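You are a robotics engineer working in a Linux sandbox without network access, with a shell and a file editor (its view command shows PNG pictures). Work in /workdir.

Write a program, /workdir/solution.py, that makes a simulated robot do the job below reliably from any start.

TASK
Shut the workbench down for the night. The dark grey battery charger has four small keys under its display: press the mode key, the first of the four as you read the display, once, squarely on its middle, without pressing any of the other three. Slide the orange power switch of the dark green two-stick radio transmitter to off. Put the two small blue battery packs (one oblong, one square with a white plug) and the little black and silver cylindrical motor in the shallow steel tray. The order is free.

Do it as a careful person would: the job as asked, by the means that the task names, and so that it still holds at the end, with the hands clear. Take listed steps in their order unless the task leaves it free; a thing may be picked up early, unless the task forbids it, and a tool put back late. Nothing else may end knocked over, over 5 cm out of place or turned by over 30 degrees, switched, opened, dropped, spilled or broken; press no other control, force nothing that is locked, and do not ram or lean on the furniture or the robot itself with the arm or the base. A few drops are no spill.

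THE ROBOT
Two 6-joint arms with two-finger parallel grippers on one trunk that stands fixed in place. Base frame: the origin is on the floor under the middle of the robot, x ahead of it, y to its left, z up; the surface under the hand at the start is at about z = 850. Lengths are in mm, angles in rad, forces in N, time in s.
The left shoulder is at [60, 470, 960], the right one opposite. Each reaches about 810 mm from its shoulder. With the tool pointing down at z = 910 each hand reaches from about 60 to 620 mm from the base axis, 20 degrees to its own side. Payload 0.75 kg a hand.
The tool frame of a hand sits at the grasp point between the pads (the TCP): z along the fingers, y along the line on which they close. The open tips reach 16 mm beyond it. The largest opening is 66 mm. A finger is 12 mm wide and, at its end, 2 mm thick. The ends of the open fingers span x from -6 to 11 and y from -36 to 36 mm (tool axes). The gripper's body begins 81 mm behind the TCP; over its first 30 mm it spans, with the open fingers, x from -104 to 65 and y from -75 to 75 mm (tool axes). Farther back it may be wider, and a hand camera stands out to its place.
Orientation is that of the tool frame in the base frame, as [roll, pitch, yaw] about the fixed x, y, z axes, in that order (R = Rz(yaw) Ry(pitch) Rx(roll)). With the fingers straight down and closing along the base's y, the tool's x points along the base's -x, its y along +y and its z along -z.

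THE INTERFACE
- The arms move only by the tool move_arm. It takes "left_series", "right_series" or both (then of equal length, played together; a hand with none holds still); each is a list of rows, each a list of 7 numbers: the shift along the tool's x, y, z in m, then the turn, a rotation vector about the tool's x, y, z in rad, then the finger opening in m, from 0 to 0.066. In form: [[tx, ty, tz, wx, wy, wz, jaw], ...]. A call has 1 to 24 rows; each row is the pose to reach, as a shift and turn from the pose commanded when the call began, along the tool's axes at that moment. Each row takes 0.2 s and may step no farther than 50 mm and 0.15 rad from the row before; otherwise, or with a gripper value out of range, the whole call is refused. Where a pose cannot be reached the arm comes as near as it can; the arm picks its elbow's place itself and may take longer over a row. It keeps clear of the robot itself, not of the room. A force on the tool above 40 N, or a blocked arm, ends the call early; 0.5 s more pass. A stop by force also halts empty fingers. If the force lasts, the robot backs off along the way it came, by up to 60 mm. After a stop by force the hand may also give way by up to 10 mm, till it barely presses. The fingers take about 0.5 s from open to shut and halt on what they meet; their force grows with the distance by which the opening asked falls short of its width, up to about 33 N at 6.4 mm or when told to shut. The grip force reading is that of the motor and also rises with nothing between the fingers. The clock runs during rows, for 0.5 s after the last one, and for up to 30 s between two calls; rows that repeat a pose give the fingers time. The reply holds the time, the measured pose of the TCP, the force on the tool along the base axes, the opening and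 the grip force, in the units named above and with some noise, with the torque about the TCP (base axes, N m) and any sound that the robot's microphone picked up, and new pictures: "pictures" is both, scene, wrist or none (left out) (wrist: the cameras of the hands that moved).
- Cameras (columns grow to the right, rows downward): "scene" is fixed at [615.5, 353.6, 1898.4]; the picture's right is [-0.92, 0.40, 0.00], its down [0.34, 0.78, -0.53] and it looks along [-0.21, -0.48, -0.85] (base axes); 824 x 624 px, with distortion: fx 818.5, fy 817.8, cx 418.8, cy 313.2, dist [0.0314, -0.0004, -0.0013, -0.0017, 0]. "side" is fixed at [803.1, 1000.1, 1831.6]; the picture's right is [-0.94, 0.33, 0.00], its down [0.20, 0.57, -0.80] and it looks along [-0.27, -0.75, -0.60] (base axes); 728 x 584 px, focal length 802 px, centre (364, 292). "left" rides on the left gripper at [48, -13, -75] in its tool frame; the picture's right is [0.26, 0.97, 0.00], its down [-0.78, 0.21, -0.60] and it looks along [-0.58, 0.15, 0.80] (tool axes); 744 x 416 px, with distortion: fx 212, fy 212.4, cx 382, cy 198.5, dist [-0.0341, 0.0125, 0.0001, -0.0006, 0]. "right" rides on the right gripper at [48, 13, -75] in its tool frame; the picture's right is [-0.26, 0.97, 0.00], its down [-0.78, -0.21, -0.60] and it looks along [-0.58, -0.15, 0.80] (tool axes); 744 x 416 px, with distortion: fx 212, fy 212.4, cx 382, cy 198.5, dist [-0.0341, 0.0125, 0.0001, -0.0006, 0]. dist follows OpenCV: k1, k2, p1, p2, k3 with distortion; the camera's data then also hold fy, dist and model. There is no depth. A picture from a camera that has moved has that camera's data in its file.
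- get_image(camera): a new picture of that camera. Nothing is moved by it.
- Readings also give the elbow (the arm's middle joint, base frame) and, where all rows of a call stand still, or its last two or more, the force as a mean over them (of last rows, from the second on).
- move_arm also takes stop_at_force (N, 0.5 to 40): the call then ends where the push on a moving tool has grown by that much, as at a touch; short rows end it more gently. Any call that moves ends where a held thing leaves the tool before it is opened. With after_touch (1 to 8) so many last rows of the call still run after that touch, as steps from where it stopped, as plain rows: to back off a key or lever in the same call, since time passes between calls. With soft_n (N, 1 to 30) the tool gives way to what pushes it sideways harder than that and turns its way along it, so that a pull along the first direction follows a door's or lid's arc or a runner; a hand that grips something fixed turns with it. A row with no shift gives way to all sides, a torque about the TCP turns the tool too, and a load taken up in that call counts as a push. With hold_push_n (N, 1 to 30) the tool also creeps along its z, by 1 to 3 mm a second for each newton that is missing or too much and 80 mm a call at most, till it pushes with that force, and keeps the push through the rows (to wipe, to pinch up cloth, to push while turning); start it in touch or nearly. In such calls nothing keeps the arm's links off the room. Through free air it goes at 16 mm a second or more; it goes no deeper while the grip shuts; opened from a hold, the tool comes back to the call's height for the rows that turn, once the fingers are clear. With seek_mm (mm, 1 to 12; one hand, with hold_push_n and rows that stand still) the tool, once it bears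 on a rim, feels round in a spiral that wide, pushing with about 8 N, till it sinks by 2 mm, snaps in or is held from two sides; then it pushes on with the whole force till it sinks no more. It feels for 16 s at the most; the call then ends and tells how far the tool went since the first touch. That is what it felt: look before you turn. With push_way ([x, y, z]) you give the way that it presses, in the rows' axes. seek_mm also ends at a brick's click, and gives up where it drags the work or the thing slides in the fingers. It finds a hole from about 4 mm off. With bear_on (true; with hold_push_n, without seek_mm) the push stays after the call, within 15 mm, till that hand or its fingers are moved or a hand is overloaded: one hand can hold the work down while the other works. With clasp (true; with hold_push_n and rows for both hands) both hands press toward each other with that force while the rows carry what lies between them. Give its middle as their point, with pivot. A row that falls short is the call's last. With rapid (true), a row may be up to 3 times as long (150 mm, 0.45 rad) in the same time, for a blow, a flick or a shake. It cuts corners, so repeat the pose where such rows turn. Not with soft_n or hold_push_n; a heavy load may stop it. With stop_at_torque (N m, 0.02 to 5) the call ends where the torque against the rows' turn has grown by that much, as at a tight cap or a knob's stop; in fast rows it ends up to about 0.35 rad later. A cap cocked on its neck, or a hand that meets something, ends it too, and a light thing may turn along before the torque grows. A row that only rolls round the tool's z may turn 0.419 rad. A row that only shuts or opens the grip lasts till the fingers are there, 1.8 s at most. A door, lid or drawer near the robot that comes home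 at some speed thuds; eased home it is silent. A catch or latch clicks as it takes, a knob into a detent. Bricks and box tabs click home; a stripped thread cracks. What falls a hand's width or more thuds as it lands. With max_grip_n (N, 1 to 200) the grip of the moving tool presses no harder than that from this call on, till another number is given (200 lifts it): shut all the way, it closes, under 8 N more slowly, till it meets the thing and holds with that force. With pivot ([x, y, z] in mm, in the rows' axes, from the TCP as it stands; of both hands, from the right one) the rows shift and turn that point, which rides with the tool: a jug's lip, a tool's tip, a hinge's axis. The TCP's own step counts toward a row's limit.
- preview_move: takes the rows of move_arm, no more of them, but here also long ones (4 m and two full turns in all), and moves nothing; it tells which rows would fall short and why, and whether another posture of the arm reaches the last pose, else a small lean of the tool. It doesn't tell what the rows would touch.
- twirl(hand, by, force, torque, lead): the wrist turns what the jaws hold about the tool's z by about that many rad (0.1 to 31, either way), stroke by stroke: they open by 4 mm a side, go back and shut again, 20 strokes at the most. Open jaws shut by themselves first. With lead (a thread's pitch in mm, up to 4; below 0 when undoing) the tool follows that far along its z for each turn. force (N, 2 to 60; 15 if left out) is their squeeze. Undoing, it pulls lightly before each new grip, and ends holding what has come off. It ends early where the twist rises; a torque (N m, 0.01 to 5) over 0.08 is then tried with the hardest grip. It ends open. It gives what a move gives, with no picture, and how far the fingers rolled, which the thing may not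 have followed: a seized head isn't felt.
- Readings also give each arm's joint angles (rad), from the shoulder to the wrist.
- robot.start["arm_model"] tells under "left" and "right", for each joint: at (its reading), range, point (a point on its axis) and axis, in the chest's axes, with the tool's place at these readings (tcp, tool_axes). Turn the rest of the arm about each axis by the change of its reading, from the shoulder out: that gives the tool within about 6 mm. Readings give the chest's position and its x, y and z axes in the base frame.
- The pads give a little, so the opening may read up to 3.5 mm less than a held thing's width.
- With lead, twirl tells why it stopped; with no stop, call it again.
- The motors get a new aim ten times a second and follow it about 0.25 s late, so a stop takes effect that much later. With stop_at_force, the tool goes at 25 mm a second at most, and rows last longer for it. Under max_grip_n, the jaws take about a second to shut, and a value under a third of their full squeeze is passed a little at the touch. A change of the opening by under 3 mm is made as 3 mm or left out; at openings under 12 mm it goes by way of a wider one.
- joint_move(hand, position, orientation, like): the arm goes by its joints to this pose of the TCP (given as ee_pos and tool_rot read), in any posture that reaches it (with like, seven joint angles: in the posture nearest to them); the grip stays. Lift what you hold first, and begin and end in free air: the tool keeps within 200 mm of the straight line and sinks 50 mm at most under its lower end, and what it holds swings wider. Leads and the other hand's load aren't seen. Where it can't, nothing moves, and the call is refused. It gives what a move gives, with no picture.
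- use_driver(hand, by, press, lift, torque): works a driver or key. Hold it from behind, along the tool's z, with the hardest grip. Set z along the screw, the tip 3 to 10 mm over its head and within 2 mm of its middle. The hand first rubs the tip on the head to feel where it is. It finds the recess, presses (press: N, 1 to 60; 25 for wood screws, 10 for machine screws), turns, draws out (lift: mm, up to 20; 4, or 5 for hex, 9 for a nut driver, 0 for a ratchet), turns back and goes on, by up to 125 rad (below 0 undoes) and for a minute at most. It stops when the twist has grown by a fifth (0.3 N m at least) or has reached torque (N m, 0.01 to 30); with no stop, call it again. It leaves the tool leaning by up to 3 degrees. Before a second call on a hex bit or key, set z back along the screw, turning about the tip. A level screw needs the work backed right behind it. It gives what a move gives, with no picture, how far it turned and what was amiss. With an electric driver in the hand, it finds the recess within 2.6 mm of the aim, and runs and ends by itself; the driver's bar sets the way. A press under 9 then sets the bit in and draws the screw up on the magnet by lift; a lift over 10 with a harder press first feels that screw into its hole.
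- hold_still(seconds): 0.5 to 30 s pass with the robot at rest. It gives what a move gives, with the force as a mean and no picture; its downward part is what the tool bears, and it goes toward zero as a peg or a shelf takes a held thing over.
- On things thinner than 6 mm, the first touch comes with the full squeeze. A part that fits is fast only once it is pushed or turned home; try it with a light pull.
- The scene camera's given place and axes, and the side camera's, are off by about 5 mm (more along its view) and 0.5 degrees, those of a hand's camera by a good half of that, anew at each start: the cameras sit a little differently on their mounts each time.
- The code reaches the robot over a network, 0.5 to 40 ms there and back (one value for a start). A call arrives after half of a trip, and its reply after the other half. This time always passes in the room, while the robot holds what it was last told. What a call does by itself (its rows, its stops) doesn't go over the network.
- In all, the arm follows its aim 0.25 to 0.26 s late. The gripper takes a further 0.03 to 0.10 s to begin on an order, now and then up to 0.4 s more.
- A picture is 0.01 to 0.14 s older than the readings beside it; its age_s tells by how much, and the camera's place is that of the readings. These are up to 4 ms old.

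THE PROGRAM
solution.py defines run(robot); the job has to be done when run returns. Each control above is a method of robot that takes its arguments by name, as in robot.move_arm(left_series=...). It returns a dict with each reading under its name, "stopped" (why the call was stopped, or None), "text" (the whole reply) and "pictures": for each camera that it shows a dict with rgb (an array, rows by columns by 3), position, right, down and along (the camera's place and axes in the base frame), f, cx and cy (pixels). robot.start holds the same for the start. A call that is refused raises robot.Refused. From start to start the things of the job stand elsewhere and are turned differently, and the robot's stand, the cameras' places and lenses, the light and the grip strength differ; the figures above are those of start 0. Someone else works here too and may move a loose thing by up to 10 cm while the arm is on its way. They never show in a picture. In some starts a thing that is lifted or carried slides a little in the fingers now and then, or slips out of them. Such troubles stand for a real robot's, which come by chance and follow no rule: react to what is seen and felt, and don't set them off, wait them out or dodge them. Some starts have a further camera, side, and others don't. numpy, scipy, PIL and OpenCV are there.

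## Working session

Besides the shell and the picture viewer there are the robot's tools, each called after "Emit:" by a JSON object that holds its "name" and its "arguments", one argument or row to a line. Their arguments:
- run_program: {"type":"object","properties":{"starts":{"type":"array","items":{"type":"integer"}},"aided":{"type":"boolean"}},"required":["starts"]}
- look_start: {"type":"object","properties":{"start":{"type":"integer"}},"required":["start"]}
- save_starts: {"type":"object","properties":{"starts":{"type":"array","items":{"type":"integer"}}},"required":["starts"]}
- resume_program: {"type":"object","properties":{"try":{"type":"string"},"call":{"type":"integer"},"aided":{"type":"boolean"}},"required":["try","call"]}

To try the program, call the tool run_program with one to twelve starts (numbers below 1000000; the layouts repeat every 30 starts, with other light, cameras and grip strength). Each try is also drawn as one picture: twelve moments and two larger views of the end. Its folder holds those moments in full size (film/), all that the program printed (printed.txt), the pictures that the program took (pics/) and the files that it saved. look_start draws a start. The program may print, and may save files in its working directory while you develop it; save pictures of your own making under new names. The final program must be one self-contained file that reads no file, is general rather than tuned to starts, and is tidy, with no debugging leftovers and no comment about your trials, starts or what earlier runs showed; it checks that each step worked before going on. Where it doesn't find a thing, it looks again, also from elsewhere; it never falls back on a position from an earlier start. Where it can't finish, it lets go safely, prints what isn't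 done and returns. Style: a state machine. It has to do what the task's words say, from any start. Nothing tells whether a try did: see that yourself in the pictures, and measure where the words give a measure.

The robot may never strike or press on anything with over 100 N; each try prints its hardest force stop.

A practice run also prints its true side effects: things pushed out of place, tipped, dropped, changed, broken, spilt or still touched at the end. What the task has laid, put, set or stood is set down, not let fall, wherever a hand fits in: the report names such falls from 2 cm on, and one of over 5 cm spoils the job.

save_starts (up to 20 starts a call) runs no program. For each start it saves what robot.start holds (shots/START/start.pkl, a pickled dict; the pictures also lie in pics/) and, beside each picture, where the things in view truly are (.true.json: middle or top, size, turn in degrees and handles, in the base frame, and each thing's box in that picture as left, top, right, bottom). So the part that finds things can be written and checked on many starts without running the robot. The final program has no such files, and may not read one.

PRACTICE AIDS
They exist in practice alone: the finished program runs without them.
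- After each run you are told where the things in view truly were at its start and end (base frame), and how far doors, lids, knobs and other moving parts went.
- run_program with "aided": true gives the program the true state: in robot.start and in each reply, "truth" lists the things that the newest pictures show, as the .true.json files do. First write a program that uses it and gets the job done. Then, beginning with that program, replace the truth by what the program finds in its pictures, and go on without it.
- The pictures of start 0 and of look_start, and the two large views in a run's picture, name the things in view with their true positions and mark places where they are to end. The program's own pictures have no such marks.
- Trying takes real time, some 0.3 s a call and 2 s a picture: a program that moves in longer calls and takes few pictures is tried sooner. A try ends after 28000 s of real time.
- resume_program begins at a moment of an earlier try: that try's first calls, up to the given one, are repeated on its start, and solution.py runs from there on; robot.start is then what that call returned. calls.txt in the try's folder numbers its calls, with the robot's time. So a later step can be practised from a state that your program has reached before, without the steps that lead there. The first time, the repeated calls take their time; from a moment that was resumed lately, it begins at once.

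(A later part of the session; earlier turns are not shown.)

```bash
cd /workdir; ls; ls dev; wc -l dev/p[1-6]_*.py dev/tail.py; cat dev/p1_geom.py dev/p2_cam.py
```

```text
dev
pics
runs
shots
solution.py
start0
base2.py
c1.py
ed.py
ev.py
ex3.py
gap.py
k1.py
k2.py
k3.py
lib.py
m1.py
m2.py
m3.py
m4.py
m5.py
m6.py
m7.py
mk
mkx.py
model.py
n1.py
n10.py
n2.py
n3.py
n4.py
n5.py
n6.py
n7.py
n8.py
n9.py
o1.py
o2.py
o3.py
o4.py
o5.py
o6.py
o7.py
o8.py
old
out
p1_geom.py
p2_cam.py
p3_arm.py
p4_find.py
p5_plan.py
p6_job.py
q1.py
q10.py
q11.py
q12.py
q13.py
q14.py
q15.py
q16.py
q17.py
q18.py
q2.py
q3.py
q4.py
q5.py
q6.py
q7.py
q8.py
q9.py
reg.py
rp.py
sheet.py
t4.py
t5.py
t6.py
tail.py
x1.py
xb1.py
  140 dev/p1_geom.py
  312 dev/p2_cam.py
  233 dev/p3_arm.py
  239 dev/p4_find.py
  205 dev/p5_plan.py
  414 dev/p6_job.py
   37 dev/tail.py
 1580 total
"""Shuts the workbench down: packs and motor into the tray, transmitter off, charger mode key pressed.

Lengths are in mm and angles in rad, in the base frame. The arms are soft and their readings are some degrees
off, so the program first calibrates them on the bench top's mottling and then works from the hand cameras.
"""
from dataclasses import dataclass
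from functools import lru_cache

import cv2
import numpy as np
from scipy import ndimage
from scipy.optimize import least_squares, lsq_linear
from scipy.spatial.transform import Rotation

BENCH_Z = 850.0
UP = np.array([0.0, 0.0, 1.0])
OPEN = 66.0
TIP = 16.0
deg = np.radians


class Trouble(Exception):
    """A step did not work out."""


# ---------------------------------------------------------------------------------------------- geometry

def turn(axis, angle):
    """Rotation matrices about x, y or z (axis 0, 1, 2), for any array of angles."""
    angle = np.asarray(angle, float)
    a, b = (axis + 1) % 3, (axis + 2) % 3
    R = np.zeros(angle.shape + (3, 3))
    R[..., axis, axis] = 1
    R[..., a, a] = R[..., b, b] = np.cos(angle)
    R[..., b, a], R[..., a, b] = np.sin(angle), -np.sin(angle)
    return R


def flipped(R):
    return np.swapaxes(R, -1, -2)


def unit(v):
    return v / np.linalg.norm(v, axis=-1, keepdims=True)


def wrap(angle, period=2 * np.pi):
    return (angle + period / 2) % period - period / 2


def short_of(wanted, have):
    return np.maximum(0, wanted - have)


def angle_between(ways, way):
    """In degrees."""
    return np.degrees(np.arccos(np.clip(unit(ways) @ unit(way), -1, 1)))


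def away_from(places, others, distance):
    """Which places are farther than a distance from all the others, as seen from above."""
    return np.all([np.ones(places.shape[:-1]), *(np.linalg.norm((places - other)[..., :2], axis=-1) > distance
                                                 for other in others)], axis=0)


def squared_up(axes):
    """The rotation matrix whose columns are nearest to the three given axes."""
    u, _, vt = np.linalg.svd(np.array(axes, float).T)
    return u @ vt


def combinations(*values):
    return [v.ravel() for v in np.meshgrid(*values, indexing="ij")]


def tool_frame(heading, lean, roll):
    """Tool axes that lean from straight down toward a heading, and are then rolled about the fingers."""
    return turn(2, heading) @ turn(1, np.pi - np.asarray(lean)) @ turn(2, roll)


def block(middle, size):
    """The corners of a box."""
    return np.array(middle, float) + np.stack(combinations(*[[-s / 2, s / 2] for s in size]), 1)


def box_surface(middle, size, pitch):
    grid = np.stack(combinations(*[np.linspace(-s / 2, s / 2, int(s / pitch) + 2) for s in size]), 1)
    return grid[np.isclose(np.abs(grid), np.array(size) / 2).any(1)] + middle


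class Chain:
    """Kinematics of one arm: waist, shoulder, elbow and a roll-pitch-roll wrist, zero when stretched along x."""

    def __init__(self, model, chest):
        used = [0, 1, 3, 4, 5, 6]
        points = np.array(model["point"])[used] + chest
        tcp = np.array(model["tcp"]) + chest
        self.shoulder = points[1]
        self.upper, self.fore, self.hand = np.linalg.norm(np.diff([*points[[1, 2, 4]], tcp], axis=0), axis=1)
        angles = self.inverse(squared_up(model["tool_axes"]), tcp)
        sense = np.sign((self.joint_axes(angles)[0] * np.array(model["axis"])[used]).sum(1))
        ends = angles + sense * (np.array(model["range"])[used].T - np.array(model["at"])[used])
        self.low, self.high = ends.min(0), ends.max(0)

    def links(self, q):
        """Elbow, wrist, tool axes and TCP."""
        upper = turn(2, q[..., 0]) @ turn(1, q[..., 1])
        fore = upper @ turn(1, q[..., 2])
        R = fore @ turn(0, q[..., 3]) @ turn(1, q[..., 4]) @ turn(0, q[..., 5]) @ turn(1, np.pi / 2)
        elbow = self.shoulder + self.upper * upper[..., 0]
        wrist = elbow + self.fore * fore[..., 0]
        return elbow, wrist, R, wrist + self.hand * R[..., 2]

    def forward(self, q):
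        return self.links(q)[2:]

    def inverse(self, R, tcp):
        """Joint angles with the elbow up; NaN where the pose is out of reach."""
        d = tcp - self.hand * R[..., 2] - self.shoulder
        cosine = ((d ** 2).sum(-1) - self.upper ** 2 - self.fore ** 2) / (2 * self.upper * self.fore)
        bend = np.arccos(np.where(np.abs(cosine) <= 1, cosine, np.nan))
        waist = np.arctan2(d[..., 1], d[..., 0])
        pitch = (-np.arctan2(d[..., 2], np.hypot(d[..., 0], d[..., 1]))
                 - np.arctan2(self.fore * np.sin(bend), self.upper + self.fore * np.cos(bend)))
        M = flipped(turn(2, waist) @ turn(1, pitch + bend)) @ R @ turn(1, -np.pi / 2)
        return np.stack([waist, pitch, bend, np.arctan2(M[..., 1, 0], -M[..., 2, 0]),
                         np.arccos(np.clip(M[..., 0, 0], -1, 1)), np.arctan2(M[..., 0, 1], M[..., 0, 2])], -1)

    def joint_axes(self, q):
        """Each joint's axis, and a point on it."""
        elbow, wrist, R, _ = self.links(q)
        side = turn(2, q[0])[:, 1]
        across = (turn(2, q[0]) @ turn(1, q[1] + q[2]) @ turn(0, q[3]))[:, 1]
        axes = np.array([UP, side, side, unit(wrist - elbow), across, R[:, 2]])
        return axes, np.array([self.shoulder, self.shoulder, elbow, wrist, wrist, wrist])

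    def levers(self, q, point):
        """How a point that rides on the hand moves with each joint (6 x 3)."""
        axes, origins = self.joint_axes(q)
        return np.cross(axes, point - origins)


# ---------------------------------------------------------------------------------------------- the hand

# Height along the tool's z, least and greatest x, and thickness of a finger.
FINGER_SECTIONS = np.array([(16, -2.5, 8.5, 1.5), (0, -8, 12, 8), (-25, -18, 18, 17), (-40, -27, 29, 27),
                            (-55, -27, 29, 27), (-74, -19, 19, 27)], float)
# Middle and size of the boxes that hold the gripper's body.
BODY_BOXES = [((0, 0, -90), (38, 150, 18)), ((0, 0, -97), (66, 110, 4)), ((-3, 0, -117), (52, 48, 40)),
              ((-78, 0, -120), (52, 44, 42)), ((-42, 0, -127), (30, 22, 20)), ((0, 0, -176), (40, 52, 80)),
              ((54, 0, -82), (20, 46, 20))]
BODY = np.vstack([box_surface(*box, pitch=20) for box in BODY_BOXES])
PAD = np.array([3, 0, TIP])


def finger_points(opening, side, z=np.linspace(-74, TIP, 13)):
    """Points on one finger's outline in tool axes."""
    back, front, thick = (np.interp(-z, -FINGER_SECTIONS[:, 0], FINGER_SECTIONS[:, k]) for k in (1, 2, 3))
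    return np.vstack([np.c_[back + a * (front - back), side * (opening / 2 + b * thick), z]
                      for a in (0, 0.5, 1) for b in (0, 1)])


def hand_points(opening, lowest=TIP):
    """Points on the whole hand, down to a given height along the fingers."""
    return np.vstack([BODY, *(finger_points(opening, side, np.linspace(-74, lowest, 7)) for side in (1, -1))])


def tip_points(opening):
    return np.vstack([finger_points(opening, side, np.linspace(-20, TIP, 7)) for side in (1, -1)])


# ---------------------------------------------------------------------------------------------- pictures

def grown(mask, radius):
    kernel = cv2.getStructuringElement(cv2.MORPH_ELLIPSE, (2 * abs(radius) + 1,) * 2)
    return (cv2.dilate if radius > 0 else cv2.erode)(mask.astype(np.uint8), kernel) > 0


def blur(image, sigma):
    return cv2.GaussianBlur(np.asarray(image, np.float32), (0, 0), sigma)


def sample(image, pixels):
    """Image values at a two-dimensional array of pixel places; zero outside the image."""
    return cv2.remap(np.asarray(image, np.float32), pixels.astype(np.float32), None, cv2.INTER_LINEAR)


class View:
    """A hand camera's picture with its colour classes, placed by the arm's present calibration."""

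    def __init__(self, arm, picture):
        self.arm, self.angles = arm, arm.read
        self.rgb = np.asarray(picture["rgb"])
        self.focal = np.array([picture["f"], picture.get("fy", picture["f"])])
        self.middle = np.array([picture["cx"], picture["cy"]])
        self.distortion = np.array(picture.get("dist", np.zeros(5)), float)
        self.place()
        self.clear = ~grown(self.own_hand(arm.opening), 3)
        red, green, warm, cool = self.colours()
        self.bench = (warm > 0.27) & (warm < 1.15) & (np.abs(cool + 0.02) < 0.16) & (red > 3.4)
        self.mat = (warm < -0.25) & (cool > 0) & (cool < -0.55 * warm) & (green > 4.1)

    def colours(self):
        """The logarithms of red and green, and by how much those of red and of blue exceed that of green."""
        red, green, blue = np.log(blur(self.rgb, 0.7) + 4).transpose(2, 0, 1)
        return red, green, red - green, blue - green

    @lru_cache(maxsize=16)
    def cues(self):
        """Pictures that are about 0.5 where a certain kind of surface shows, and less elsewhere."""
        red, green, warm, cool = self.colours()
        bright = np.maximum(red, green)
        around = np.log(cv2.medianBlur(self.rgb, 15) + np.float32(4))
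        on_grey = grown((np.ptp(around, axis=2) < 0.22) & (around[..., 1] < 4.95), -1)
        tint = (warm - around[..., 0] + around[..., 1]) * on_grey
        colour = blur(self.rgb[..., 0], 0.7) - blur(self.rgb[..., 1], 0.7)
        usual = np.subtract(*cv2.medianBlur(self.rgb, 61).astype(np.float32).transpose(2, 0, 1)[:2])
        faded = np.clip(1.3 - 1.5 * np.abs(colour) / np.maximum(np.abs(usual), 35), 0, 1)
        cues = {"ground": (self.bench | self.mat) - 0.5,
                "blue": ((cool > 0.3) & (cool > -0.9 * warm)) - 0.5,
                "steel": ((np.abs(cool) < 0.3) & (np.abs(warm) < 0.27)) - 0.5,
                "metal": faded * (np.abs(cool) < 0.3) * np.where(bright < 5.1, 1, 0.5) - 0.5,
                "red": np.clip(2 * warm, 0, 1) - 0.5,
                "orange": ((warm > 0.45) & (cool < -0.2) & (red > 4.6)) - 0.5,
                "pale": np.clip(np.minimum(red, green) - 4.55, -0.5, 0.5),
                "grey": on_grey - 0.5,
                "print": np.clip(bright - around[..., :2].max(2), -0.1, 0.6) * on_grey,
                "red print": np.clip(4 * tint, -0.3, 0.6),
                "green print": np.clip(-4 * tint, -0.3, 0.6)}
        return {name: cue.astype(np.float16) for name, cue in cues.items()}

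    def place(self):
        self.axes, self.position = self.arm.camera_pose(self.angles, self.arm.error)

    def own_hand(self, opening):
        R, tcp = self.arm.chain.forward(self.angles + self.arm.error[:6])
        mask = np.zeros(self.rgb.shape[:2], np.uint8)
        for side in (1, -1):
            local = (finger_points(opening, side) @ R.T + tcp - self.position) @ self.axes
            outline = self.to_pixels(local[local[:, 2] > 5]).clip(-3000, 3000)
            cv2.fillConvexPoly(mask, cv2.convexHull(outline.astype(np.int32)), 1)
        return mask

    def to_pixels(self, local):
        x, y = local[..., 0] / local[..., 2], local[..., 1] / local[..., 2]
        k1, k2, p1, p2, k3 = self.distortion
        r2 = x * x + y * y
        gain = 1 + r2 * (k1 + r2 * (k2 + r2 * k3))
        return np.stack([x * gain + 2 * p1 * x * y + p2 * (r2 + 2 * x * x),
                         y * gain + 2 * p2 * x * y + p1 * (r2 + 2 * y * y)], -1) * self.focal + self.middle

    def project(self, points):
        """Pixel places of points; those far outside the field of view fall off the picture."""
        local = (points - self.position) @ self.axes
        outside = np.hypot(local[..., 0], local[..., 1]) > 2.4 * local[..., 2]
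        local[outside] = UP
        pixels = self.to_pixels(local)
        pixels[outside] = -50
        return pixels

    def sharpness(self, points):
        """How large level patches at these places show, compared with one right under the camera at 200 mm."""
        way = self.position - points
        return np.maximum(way[..., 2], 0) / np.linalg.norm(way, axis=-1) ** 3 * 200 ** 2

    def sees(self, points):
        """Which of a list of points are in the picture and not behind the fingers."""
        return sample(self.clear, self.project(np.atleast_2d(points))[None])[0] > 0.99


# ---------------------------------------------------------------------------------------------- calibration

class Calibration:
    """Finds each arm's joint offsets and camera seat, so that all its views of the bench's mottling agree."""

    SPREAD = np.r_[deg([1.2, 0.4, 0.4, 3, 3, 3, 0.3, 0.3, 0.3]), 2.5, 2.5, 2.5]
    CELL, PATCH, PLENTY = 1.5, 14, 60
    PLANE = np.stack([*np.meshgrid(np.arange(200, 640, CELL), np.arange(-680, 680, CELL))], -1)
    PLANE = np.concatenate([PLANE, np.full_like(PLANE[..., :1], BENCH_Z)], -1)

    def __init__(self, arms):
        self.arms, self.views, self.textures, self.pairs = arms, [], [], []

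    def add(self, view, search):
        """Takes in a new view, unless there are plenty."""
        if len(self.views) >= self.PLENTY:
            return
        self.views.append(view)
        self.textures.append(self.texture(view))
        if self.tie(len(self.views) - 1, search):
            self.solve()
            self.textures[-1] = self.texture(view)
            if search > 10:
                self.textures = [self.texture(v) for v in self.views]

    def polish(self):
        """Matches all views afresh, now that they nearly agree; tells the mean mismatch in rad."""
        self.textures = [self.texture(v) for v in self.views]
        self.pairs = []
        for index in range(len(self.views)):
            self.tie(index, 6)
        return self.solve() if self.pairs else np.inf

    def texture(self, view):
        """The mottling as seen from above, evened out in contrast, and where it is known."""
        height = view.position[2] - BENCH_Z
        pixels = view.project(self.PLANE)
        known = sample(grown(view.bench & view.clear, -3), pixels) > 0.99
        known &= np.linalg.norm(self.PLANE - view.position, axis=-1) < 2.6 * height
        linear = view.rgb.astype(np.float32) ** 2.2
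        pigment = np.log(np.maximum(linear[..., 0] - linear[..., 1], 50))
        flat = sample(blur(pigment, max(0.8, 130 / height)), pixels)

        def mean(image, sigma):
            return blur(image * known, sigma) / np.maximum(blur(known, sigma), 1e-3)

        detail = (mean(flat, 1) - mean(flat, 4)) * known
        return detail / (np.sqrt(mean(detail ** 2, 6)) + 2e-3), known

    def tie(self, index, search):
        known = self.textures[index][1]
        overlap = [(known & other[1]).sum() for other in self.textures[:index]]
        ties = 0
        for other in np.argsort(overlap)[::-1][:4]:
            found = self.match(self.textures[index], self.textures[other], search)
            if len(found):
                found = found[np.linspace(0, len(found) - 1, min(len(found), 30)).astype(int)]
                rays = [unit((self.PLANE[0, 0] + np.c_[cells * self.CELL, np.zeros(len(cells))] - view.position)
                             @ view.axes) for cells, view in ((found[:, :2], self.views[index]),
                                                              (found[:, 2:], self.views[other]))]
                self.pairs.append((np.tile([index, other], (len(found), 1)), np.stack(rays, 1)))
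                ties += len(found)
        return ties

    def match(self, first, second, search):
        """Cells of the first texture and the places where they show in the second."""
        half, size = self.PATCH, 2 * self.PATCH + 1
        share = [cv2.blur(known.astype(np.float32), (size, size)) for _, known in (first, second)]
        spots = np.argwhere(((share[0] > 0.8) & (share[1] > 0.6))[half:-half:12, half:-half:12]) * 12 + half
        padded, found = np.pad(second[0], search), []
        for r, c in spots[::len(spots) // 150 + 1]:
            score = cv2.matchTemplate(padded[r - half:r + half + 1 + 2 * search, c - half:c + half + 1 + 2 * search],
                                      first[0][r - half:r + half + 1, c - half:c + half + 1], cv2.TM_CCORR) / size ** 2
            _, best, _, (i, j) = cv2.minMaxLoc(score)
            if best > 0.35 and 0 < min(i, j) and max(i, j) < 2 * search:
                di, dj = (0.5 * (a - b) / min(a - 2 * best + b, -1e-6)
                          for a, b in (score[j, [i - 1, i + 1]], score[[j - 1, j + 1], i]))
                found.append((c, r, c + i + di - search, r + j + dj - search))
        found = np.array(found).reshape(-1, 4)
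        if len(found) >= 10:
            _, agree = cv2.findHomography(found[:, :2], found[:, 2:], cv2.RANSAC, 1.0)
            if agree is not None and agree.sum() >= max(10, 0.25 * len(found)):
                return found[agree.ravel() > 0]
        return found[:0]

    def solve(self):
        which, rays = (np.concatenate(part) for part in zip(*self.pairs))
        angles = np.array([view.angles for view in self.views])
        owned = [np.array([view.arm is arm for view in self.views]) for arm in self.arms]

        def mismatch(scaled):
            axes, position = np.zeros((len(angles), 3, 3)), np.zeros((len(angles), 3))
            for arm, own, error in zip(self.arms, owned, scaled.reshape(len(self.arms), -1) * self.SPREAD):
                axes[own], position[own] = arm.camera_pose(angles[own], error)
            way, origin = np.einsum("nkij,nkj->nki", axes[which], rays), position[which]
            reach = (BENCH_Z - origin[..., 2]) / np.minimum(way[..., 2], -0.05)
            hit = origin + way * reach[..., None]
            return (hit[:, 0, :2] - hit[:, 1, :2]) / reach.mean(1, keepdims=True)

        def residual(scaled):
            miss = mismatch(scaled).ravel() / 0.003
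            return np.r_[miss / (1 + miss ** 2) ** 0.25, scaled]

        fit = least_squares(residual, np.ravel([arm.error / self.SPREAD for arm in self.arms]),
                            method="lm", ftol=1e-4, diff_step=None)
        for arm, error in zip(self.arms, fit.x.reshape(len(self.arms), -1) * self.SPREAD):
            arm.error = error
        for view in self.views:
            view.place()
        return np.median(np.linalg.norm(mismatch(fit.x), axis=1))


# ---------------------------------------------------------------------------------------------- free space

class Room:
    """What stands on the bench: the space through which no view has seen the bare bench or the mat."""

    CELL, CEILING = 5.0, BENCH_Z + 215
    CORNER = np.array([252.5, -647.5, BENCH_Z + 7.5])
    SHAPE = (124, 240, 42)

    def __init__(self):
        self.cells = (np.indices(self.SHAPE).transpose(1, 2, 3, 0) * self.CELL + self.CORNER).astype(np.float32)
        self.free = np.zeros(self.SHAPE, bool)
        self.hidden = np.zeros(self.SHAPE, np.uint8)
        self.solid = self.field = None
        self.things, self.fixtures = {}, {}

    def carve(self, view):
        ground = grown(grown(view.bench | view.mat, -2), 1)
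        left = ~self.free
        u, v = np.rint(view.project(self.cells[left])).astype(int).T
        inside = (u >= 0) & (u < ground.shape[1]) & (v >= 0) & (v < ground.shape[0])
        u, v = u * inside, v * inside
        seen = inside & view.clear[v, u]
        self.free[left] = seen & ground[v, u]
        self.hidden[left] += seen

    def note(self, name, fit, boxes):
        """Puts a recognised thing's own boxes in the place of its rough hull."""
        self.things[name] = fit, np.array(boxes, float)
        low, high = (extreme(np.vstack([block(*box) for box in boxes]), axis=0) for extreme in (np.min, np.max))
        top = high[2] + (high - low)[:2].min()
        own = fit.to_own(self.cells)
        self.free |= ((own > low - 12) & (own < np.r_[high[:2], top] + 12)).all(-1)

    def fill(self, name, points):
        """Puts a large thing's own surface in the place of its hull, which spreads the more the higher it reaches."""
        filled = np.zeros(self.SHAPE, bool)
        filled[tuple(np.rint((points - self.CORNER) / self.CELL).astype(int).clip(0, np.array(self.SHAPE) - 1).T)] = 1
        aside = ndimage.distance_transform_edt(~filled.any(2))[..., None] * self.CELL
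        shadow = aside < 8 + 1.5 * short_of(self.cells[0, 0, :, 2], BENCH_Z + 35)
        self.fixtures[name] = ndimage.binary_fill_holes(filled), shadow

    def update(self):
        hull = ~self.free & (self.hidden >= 3) & ~np.any([shadow for _, shadow in self.fixtures.values()], axis=0)
        if "car" in self.fixtures:
            for level in range(1, self.SHAPE[2]):  # nothing else on the bench overhangs much
                hull[..., level] &= grown(hull[..., level - 1], level % 2)
        self.solid = np.any([hull, *(filled for filled, _ in self.fixtures.values())], axis=0)
        depth = np.where(self.solid, 0.5 - ndimage.distance_transform_cdt(self.solid),
                         ndimage.distance_transform_edt(~self.solid) - 0.5)
        self.field = depth.astype(np.float32) * self.CELL

    def distance(self, points, ignore=None):
        """How far points are from the nearest thing; before the first look, from the height the hands start at."""
        if self.field is None:
            return points[..., 2] - self.CEILING
        flat = points.reshape(-1, 3)
        index = (flat - self.CORNER) / self.CELL
        inside = np.clip(index, 0, np.array(self.SHAPE) - 1)
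        gap = ndimage.map_coordinates(self.field, inside.T, order=1)
        beyond = np.linalg.norm(index - inside, axis=-1) * self.CELL
        gap = np.where(beyond > 0, np.hypot(np.maximum(gap, 0), beyond), gap)
        low = np.flatnonzero(flat[:, 2] < BENCH_Z + 110)
        for name, (fit, boxes) in self.things.items():
            if name != ignore:
                near = low[np.abs(flat[low, :2] - fit.position[:2]).max(1, initial=0) < boxes[:, 1].max() / 2 + 70]
                out = np.abs(fit.to_own(flat[near])[:, None] - boxes[:, 0]) - boxes[:, 1] / 2
                signed = np.linalg.norm(np.maximum(out, 0), axis=-1) + np.minimum(out.max(-1), 0)
                gap[near] = np.minimum(gap[near], signed.min(1))
        return gap.reshape(points.shape[:-1])
```

```bash
cd /workdir; cat dev/p3_arm.py
```

```text
# ---------------------------------------------------------------------------------------------- motion

# The robot leaves up to a millimetre of a move undone till the next one; a small roll to and fro makes it finish.
WIGGLE = np.array([0, 0, 0, 0, 0, 0.026])


class Stopped(Trouble):
    """The robot ended a move early."""


def crowding(gaps):
    """A cost that grows with every point that comes near something; about the worst shortfall from 25 mm."""
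    return np.cbrt((short_of(25, gaps) ** 3).sum(-1))


class Friction:
    """Learns how far each joint comes to rest from its command, by posture and by the way it last turned."""

    SAG = np.array([0, 0.010, 0.005, 0, 0, 0])
    BAND = np.array([0.003, 0.018, 0.010, 0.004, 0.004, 0.005])

    def __init__(self):
        self.seen = []

    def note(self, q, way, lag):
        self.seen = self.seen[-79:] + [(q, way, lag)]

    def lag(self, q, way):
        """Reading less command, for rows of joint angles and of the ways (1 or -1) that the joints turn."""
        lag = self.SAG - self.BAND * way
        if not self.seen:
            return lag
        old_q, old_way, old_lag = map(np.array, zip(*self.seen))
        age = np.arange(len(old_q), 0, -1.0)
        all_q, all_way, all_age = np.r_[old_q, q], np.r_[old_way, way], np.r_[age, np.zeros(len(q))]
        apart = (((all_q[:, None] - old_q) * [0.5, 1, 1, 1, 0.7, 0.4]) ** 2).sum(-1)
        alike = 1 + 0.5 * np.exp(-apart) + 0.08 * np.exp(-10 * apart - np.abs(all_age[:, None] - age) / 3)
        for j in range(6):
            used = np.flatnonzero(old_way[:, j])
            kernel = alike[:, used] * (1 + all_way[:, j, None] * old_way[used, j])
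            surprise = old_lag[used, j] - self.SAG[j] + self.BAND[j] * old_way[used, j]
            lag[:, j] += kernel[len(old_q):] @ np.linalg.solve(kernel[used] + 0.05 * np.eye(len(used)), surprise)
        return lag


class Arm:
    """One arm, moved in calibrated joint angles with the joints' friction allowed for."""

    def __init__(self, robot, side, room):
        self.robot, self.side, self.room = robot, side, room
        self.chain = Chain(robot.start["arm_model"][side], np.round(robot.start["chest position"]))
        self.friction = Friction()
        self.error, self.way, self.clicks = np.zeros(12), np.zeros(6), 0
        self.take(robot.start)
        self.sent, self.jaw = self.read, self.opening
        R, tcp = self.chain.forward(self.read)
        camera = robot.start["pictures"][side]
        self.seat_axes = R.T @ squared_up([camera[k] for k in ("right", "down", "along")])
        self.seat = R.T @ (np.array(camera["position"]) - tcp)

    def take(self, reply):
        self.reply, self.opening = reply, reply[self.side + "_opening"]
        self.clicks += str(reply.get("heard")).count("click")
        R = Rotation.from_euler("xyz", reply[self.side + "_tool_rot"]).as_matrix()
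        self.read = self.chain.inverse(R, np.array(reply[self.side + "_ee_pos"]))

    @property
    def q(self):
        return self.read + self.error[:6]

    def point(self, on_tool):
        R, tcp = self.chain.forward(self.q)
        return tcp + R @ on_tool

    def camera_pose(self, angles, error):
        R, tcp = self.chain.forward(angles + error[:6])
        return R @ cv2.Rodrigues(error[6:9])[0] @ self.seat_axes, tcp + R @ (self.seat + error[9:])

    def posture(self, R, tcp):
        """Joint angles for poses of the tool; NaN where the arm would be strained."""
        q = self.chain.inverse(R, tcp)
        read = q - self.error[:6]
        good = ((read > self.chain.low + 0.07) & (read < self.chain.high - 0.07)).all(-1)
        good &= (read[..., 2] > 0.36) & (read[..., 2] < 2.5) & (np.abs(read[..., 3]) < 1.5) & (read[..., 4] > 0.22)
        return np.where(good[..., None], q, np.nan)

    def gaps(self, q, points, ignore=None):
        """How far the given points of the hand, and points of the forearm, are from the bench and what is on it."""
        elbow, wrist, R, tcp = self.chain.links(q)
        hand = points @ flipped(R) + tcp[..., None, :]
        forearm = elbow[..., None, :] + np.linspace(0, 1, 21)[:, None] * (wrist - elbow)[..., None, :]
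        return np.concatenate([np.minimum(self.room.distance(hand, ignore), hand[..., 2] - BENCH_Z),
                               self.room.distance(forearm) - 26], axis=-1)

    def clearance(self, q, points, ignore=None):
        return self.gaps(q, points, ignore).min(-1)

    def anchor(self):
        """Gives the arm an absolute command, so that the rows that follow start from a known one."""
        R, tcp = self.chain.forward(self.read)
        self.sent = self.read
        self.take(self.robot.joint_move(hand=self.side, position=tcp.tolist(),
                                        orientation=Rotation.from_matrix(R).as_euler("xyz").tolist(),
                                        like=list(map(float, self.reply[self.side + "_joint angles"]))))

    def strides(self, path, pace):
        """The length of each step of a path, in rows."""
        R, tcp = self.chain.forward(path)
        turned = Rotation.from_matrix(flipped(R[:-1]) @ R[1:]).magnitude()
        return np.maximum(np.linalg.norm(np.diff(tcp, axis=0), axis=1) / pace, turned / 0.145)

    def send(self, commands, **options):
        """Plays commanded joint angles, one row each."""
        commands = np.vstack([self.sent, commands])
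        while (long := np.flatnonzero(self.strides(commands, 48) > 1)).size:
            commands = np.insert(commands, long + 1, (commands[long] + commands[long + 1]) / 2, axis=0)
        pictures = options.pop("pictures", "none")
        for first in range(1, len(commands), 24):
            batch = commands[first:first + 24]
            (R0, tcp0), (R, tcp) = self.chain.forward(self.sent), self.chain.forward(batch)
            rows = np.c_[(tcp - tcp0) @ R0 / 1000, Rotation.from_matrix(R0.T @ R).as_rotvec(),
                         np.full(len(batch), min(self.jaw, OPEN) / 1000)]
            self.take(self.robot.move_arm(**{self.side + "_series": rows.tolist()}, **options,
                                          pictures=pictures if first + 24 >= len(commands) else "none"))
            self.sent = batch[-1]
            if self.reply["stopped"]:
                why = self.reply["stopped"]
                self.anchor()
                raise Stopped(why)

    def commands(self, path, pace):
        """Rows for a close-spaced path of joint angles, at most pace mm apart, and the way each joint turns last."""
        path = np.vstack([self.q, path])
        length = np.r_[0, np.cumsum(self.strides(path, pace) + 1e-9)]
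        speed = np.ones(int(length[-1] * 1.04) + 2)
        speed[0], speed[-1] = 0.6, 0.35
        marks = np.r_[0, np.cumsum(speed)] / speed.sum() * length[-1]
        rows = np.stack([np.interp(marks, length, joint) for joint in path.T], 1)
        way = np.zeros_like(rows)
        for k, step in enumerate(np.diff(rows, axis=0)):
            way[k + 1] = np.where(np.abs(step) > 1e-4, np.sign(step), way[k])
        way = way[1:] * (np.ptp(rows, axis=0) > 0.001)
        return np.where(way == 0, self.sent, rows[1:] - self.error[:6] - self.friction.lag(rows[1:], way)), way[-1]

    def follow(self, path, pace=40.0, free=True, **options):
        """Moves along a path; a move that ends in free air teaches the friction model."""
        commands, way = self.commands(path, pace)
        self.way = np.where(way == 0, self.way, way)
        self.send(np.vstack([commands, commands[-1] + WIGGLE * free, commands[-1]]), **options)
        if free:
            self.friction.note(self.q, way, self.read - self.sent)

    def travel(self, goal, **options):
        """Goes to a posture by the least crowded of some paths that rise and swing aside at either end."""
        points = hand_points(max(self.jaw, self.opening))

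        def leg(start, end):
            path = np.linspace(start, end, int(np.abs((end - start) * [1, 1, 0.7, 0.3, 0.3, 0.2]).max() / 0.015) + 2)[1:]
            return path, (crowding(self.gaps(path, points)) ** 3).sum() + 3 * len(path)

        detours = np.array([(0, 0), (0, 0.12), (0, 0.28), (0, 0.45), (0.1, 0.15), (-0.1, 0.15), (0.16, 0.3), (-0.16, 0.3)])
        detours = np.pad(detours * [1, -1], ((0, 0), (0, 4)))
        outs, ins = [leg(self.q, self.q + by) for by in detours], [leg(goal + by, goal) for by in detours]
        best, lowest = None, np.inf
        for a, b in sorted(np.ndindex(len(outs), len(ins)), key=lambda pair: outs[pair[0]][1] + ins[pair[1]][1]):
            if outs[a][1] + ins[b][1] < lowest:
                legs = outs[a], leg(self.q + detours[a], goal + detours[b]), ins[b]
                if (cost := sum(part[1] for part in legs)) < lowest:
                    best, lowest = np.vstack([part[0] for part in legs]), cost
        self.follow(best, pace=40 if self.clearance(best, points).min() > 20 else 20, **options)

    def straight(self, R, tcp):
        """The path on which the TCP goes straight to a place while the tool turns evenly to the given axes."""
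        R0, start = self.chain.forward(self.q)
        share = np.linspace(0, 1, 25)[1:, None]
        axes = R0 @ Rotation.from_rotvec(share * Rotation.from_matrix(R0.T @ R).as_rotvec()).as_matrix()
        path = self.chain.inverse(axes, start + share * (tcp - start))
        if np.isnan(path).any() or np.abs(np.diff(path, axis=0)).max() > 0.5:
            raise Trouble("a straight move is out of reach")
        return path

    def line(self, R, tcp, pace, **options):
        self.follow(self.straight(R, tcp), pace, **options)

    def home_in(self, R, tcp, tolerance, pace=10.0, tries=3, **options):
        """Goes straight to a pose, and corrects till the fingertips are within the tolerance."""
        for _ in range(tries):
            self.line(R, tcp, pace, **options)
            miss = np.linalg.norm(self.point(PAD) - tcp - R @ PAD)
            if miss < tolerance:
                break
        return miss

    def nudge(self, R, on_tool, place):
        """A small step of a point of the tool to a place. It is exact, since none of the large joints turns back."""
        point, large = self.point(on_tool), np.arange(6) < 3
        twist = Rotation.from_matrix(R @ self.chain.forward(self.q)[0].T).as_rotvec()
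        step = lsq_linear(np.c_[self.chain.levers(self.q, point), 30 * self.chain.joint_axes(self.q)[0]].T,
                          np.r_[place - point, 30 * twist], method="bvls",
                          bounds=(np.where(large & (self.way > 0), 0, -1), np.where(large & (self.way < 0), 0, 1))).x
        way = np.where(np.abs(step) > 0.002, np.sign(step), self.way)
        command = self.sent + step + 0.6 * Friction.BAND * (way - self.way)
        self.way = way
        self.send([command + WIGGLE, command - WIGGLE, command])

    def swing(self, angle, rows=1):
        """Turns the shoulder's command alone; the hand sinks with a positive angle."""
        self.send(self.sent + np.linspace(0, angle, rows + 1)[1:, None] * [0, 1, 0, 0, 0, 0])

    def draw_back(self, distance):
        """Takes the hand away from what it was at: along the fingers, upward or in between, as there is room."""
        R, tcp = self.chain.forward(self.q)
        goals = self.chain.inverse(R, tcp + distance * unit(np.linspace(-R[:, 2], UP, 5)))
        paths = [np.linspace(self.q, goal, 12)[1:] for goal in (*goals, self.q - [0, distance / 600, 0, 0, 0, 0])
                 if not np.isnan(goal).any()]
        self.follow(min(paths, key=lambda path: crowding(self.gaps(path, hand_points(self.opening))).sum()), 12)

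    def shift(self, by, pace=20.0, **options):
        R, tcp = self.chain.forward(self.q)
        self.line(R, tcp + by, pace, **options)

    def grip(self, opening, **options):
        self.jaw = opening
        self.send(np.tile(self.sent, (4, 1)), **options)

    def view(self):
        """The picture that came with the last move, or else a new one."""
        pictures = self.reply.get("pictures") or {}
        if self.side not in pictures:
            pictures = self.robot.get_image(camera=self.side)["pictures"]
        return View(self, pictures[self.side])
```

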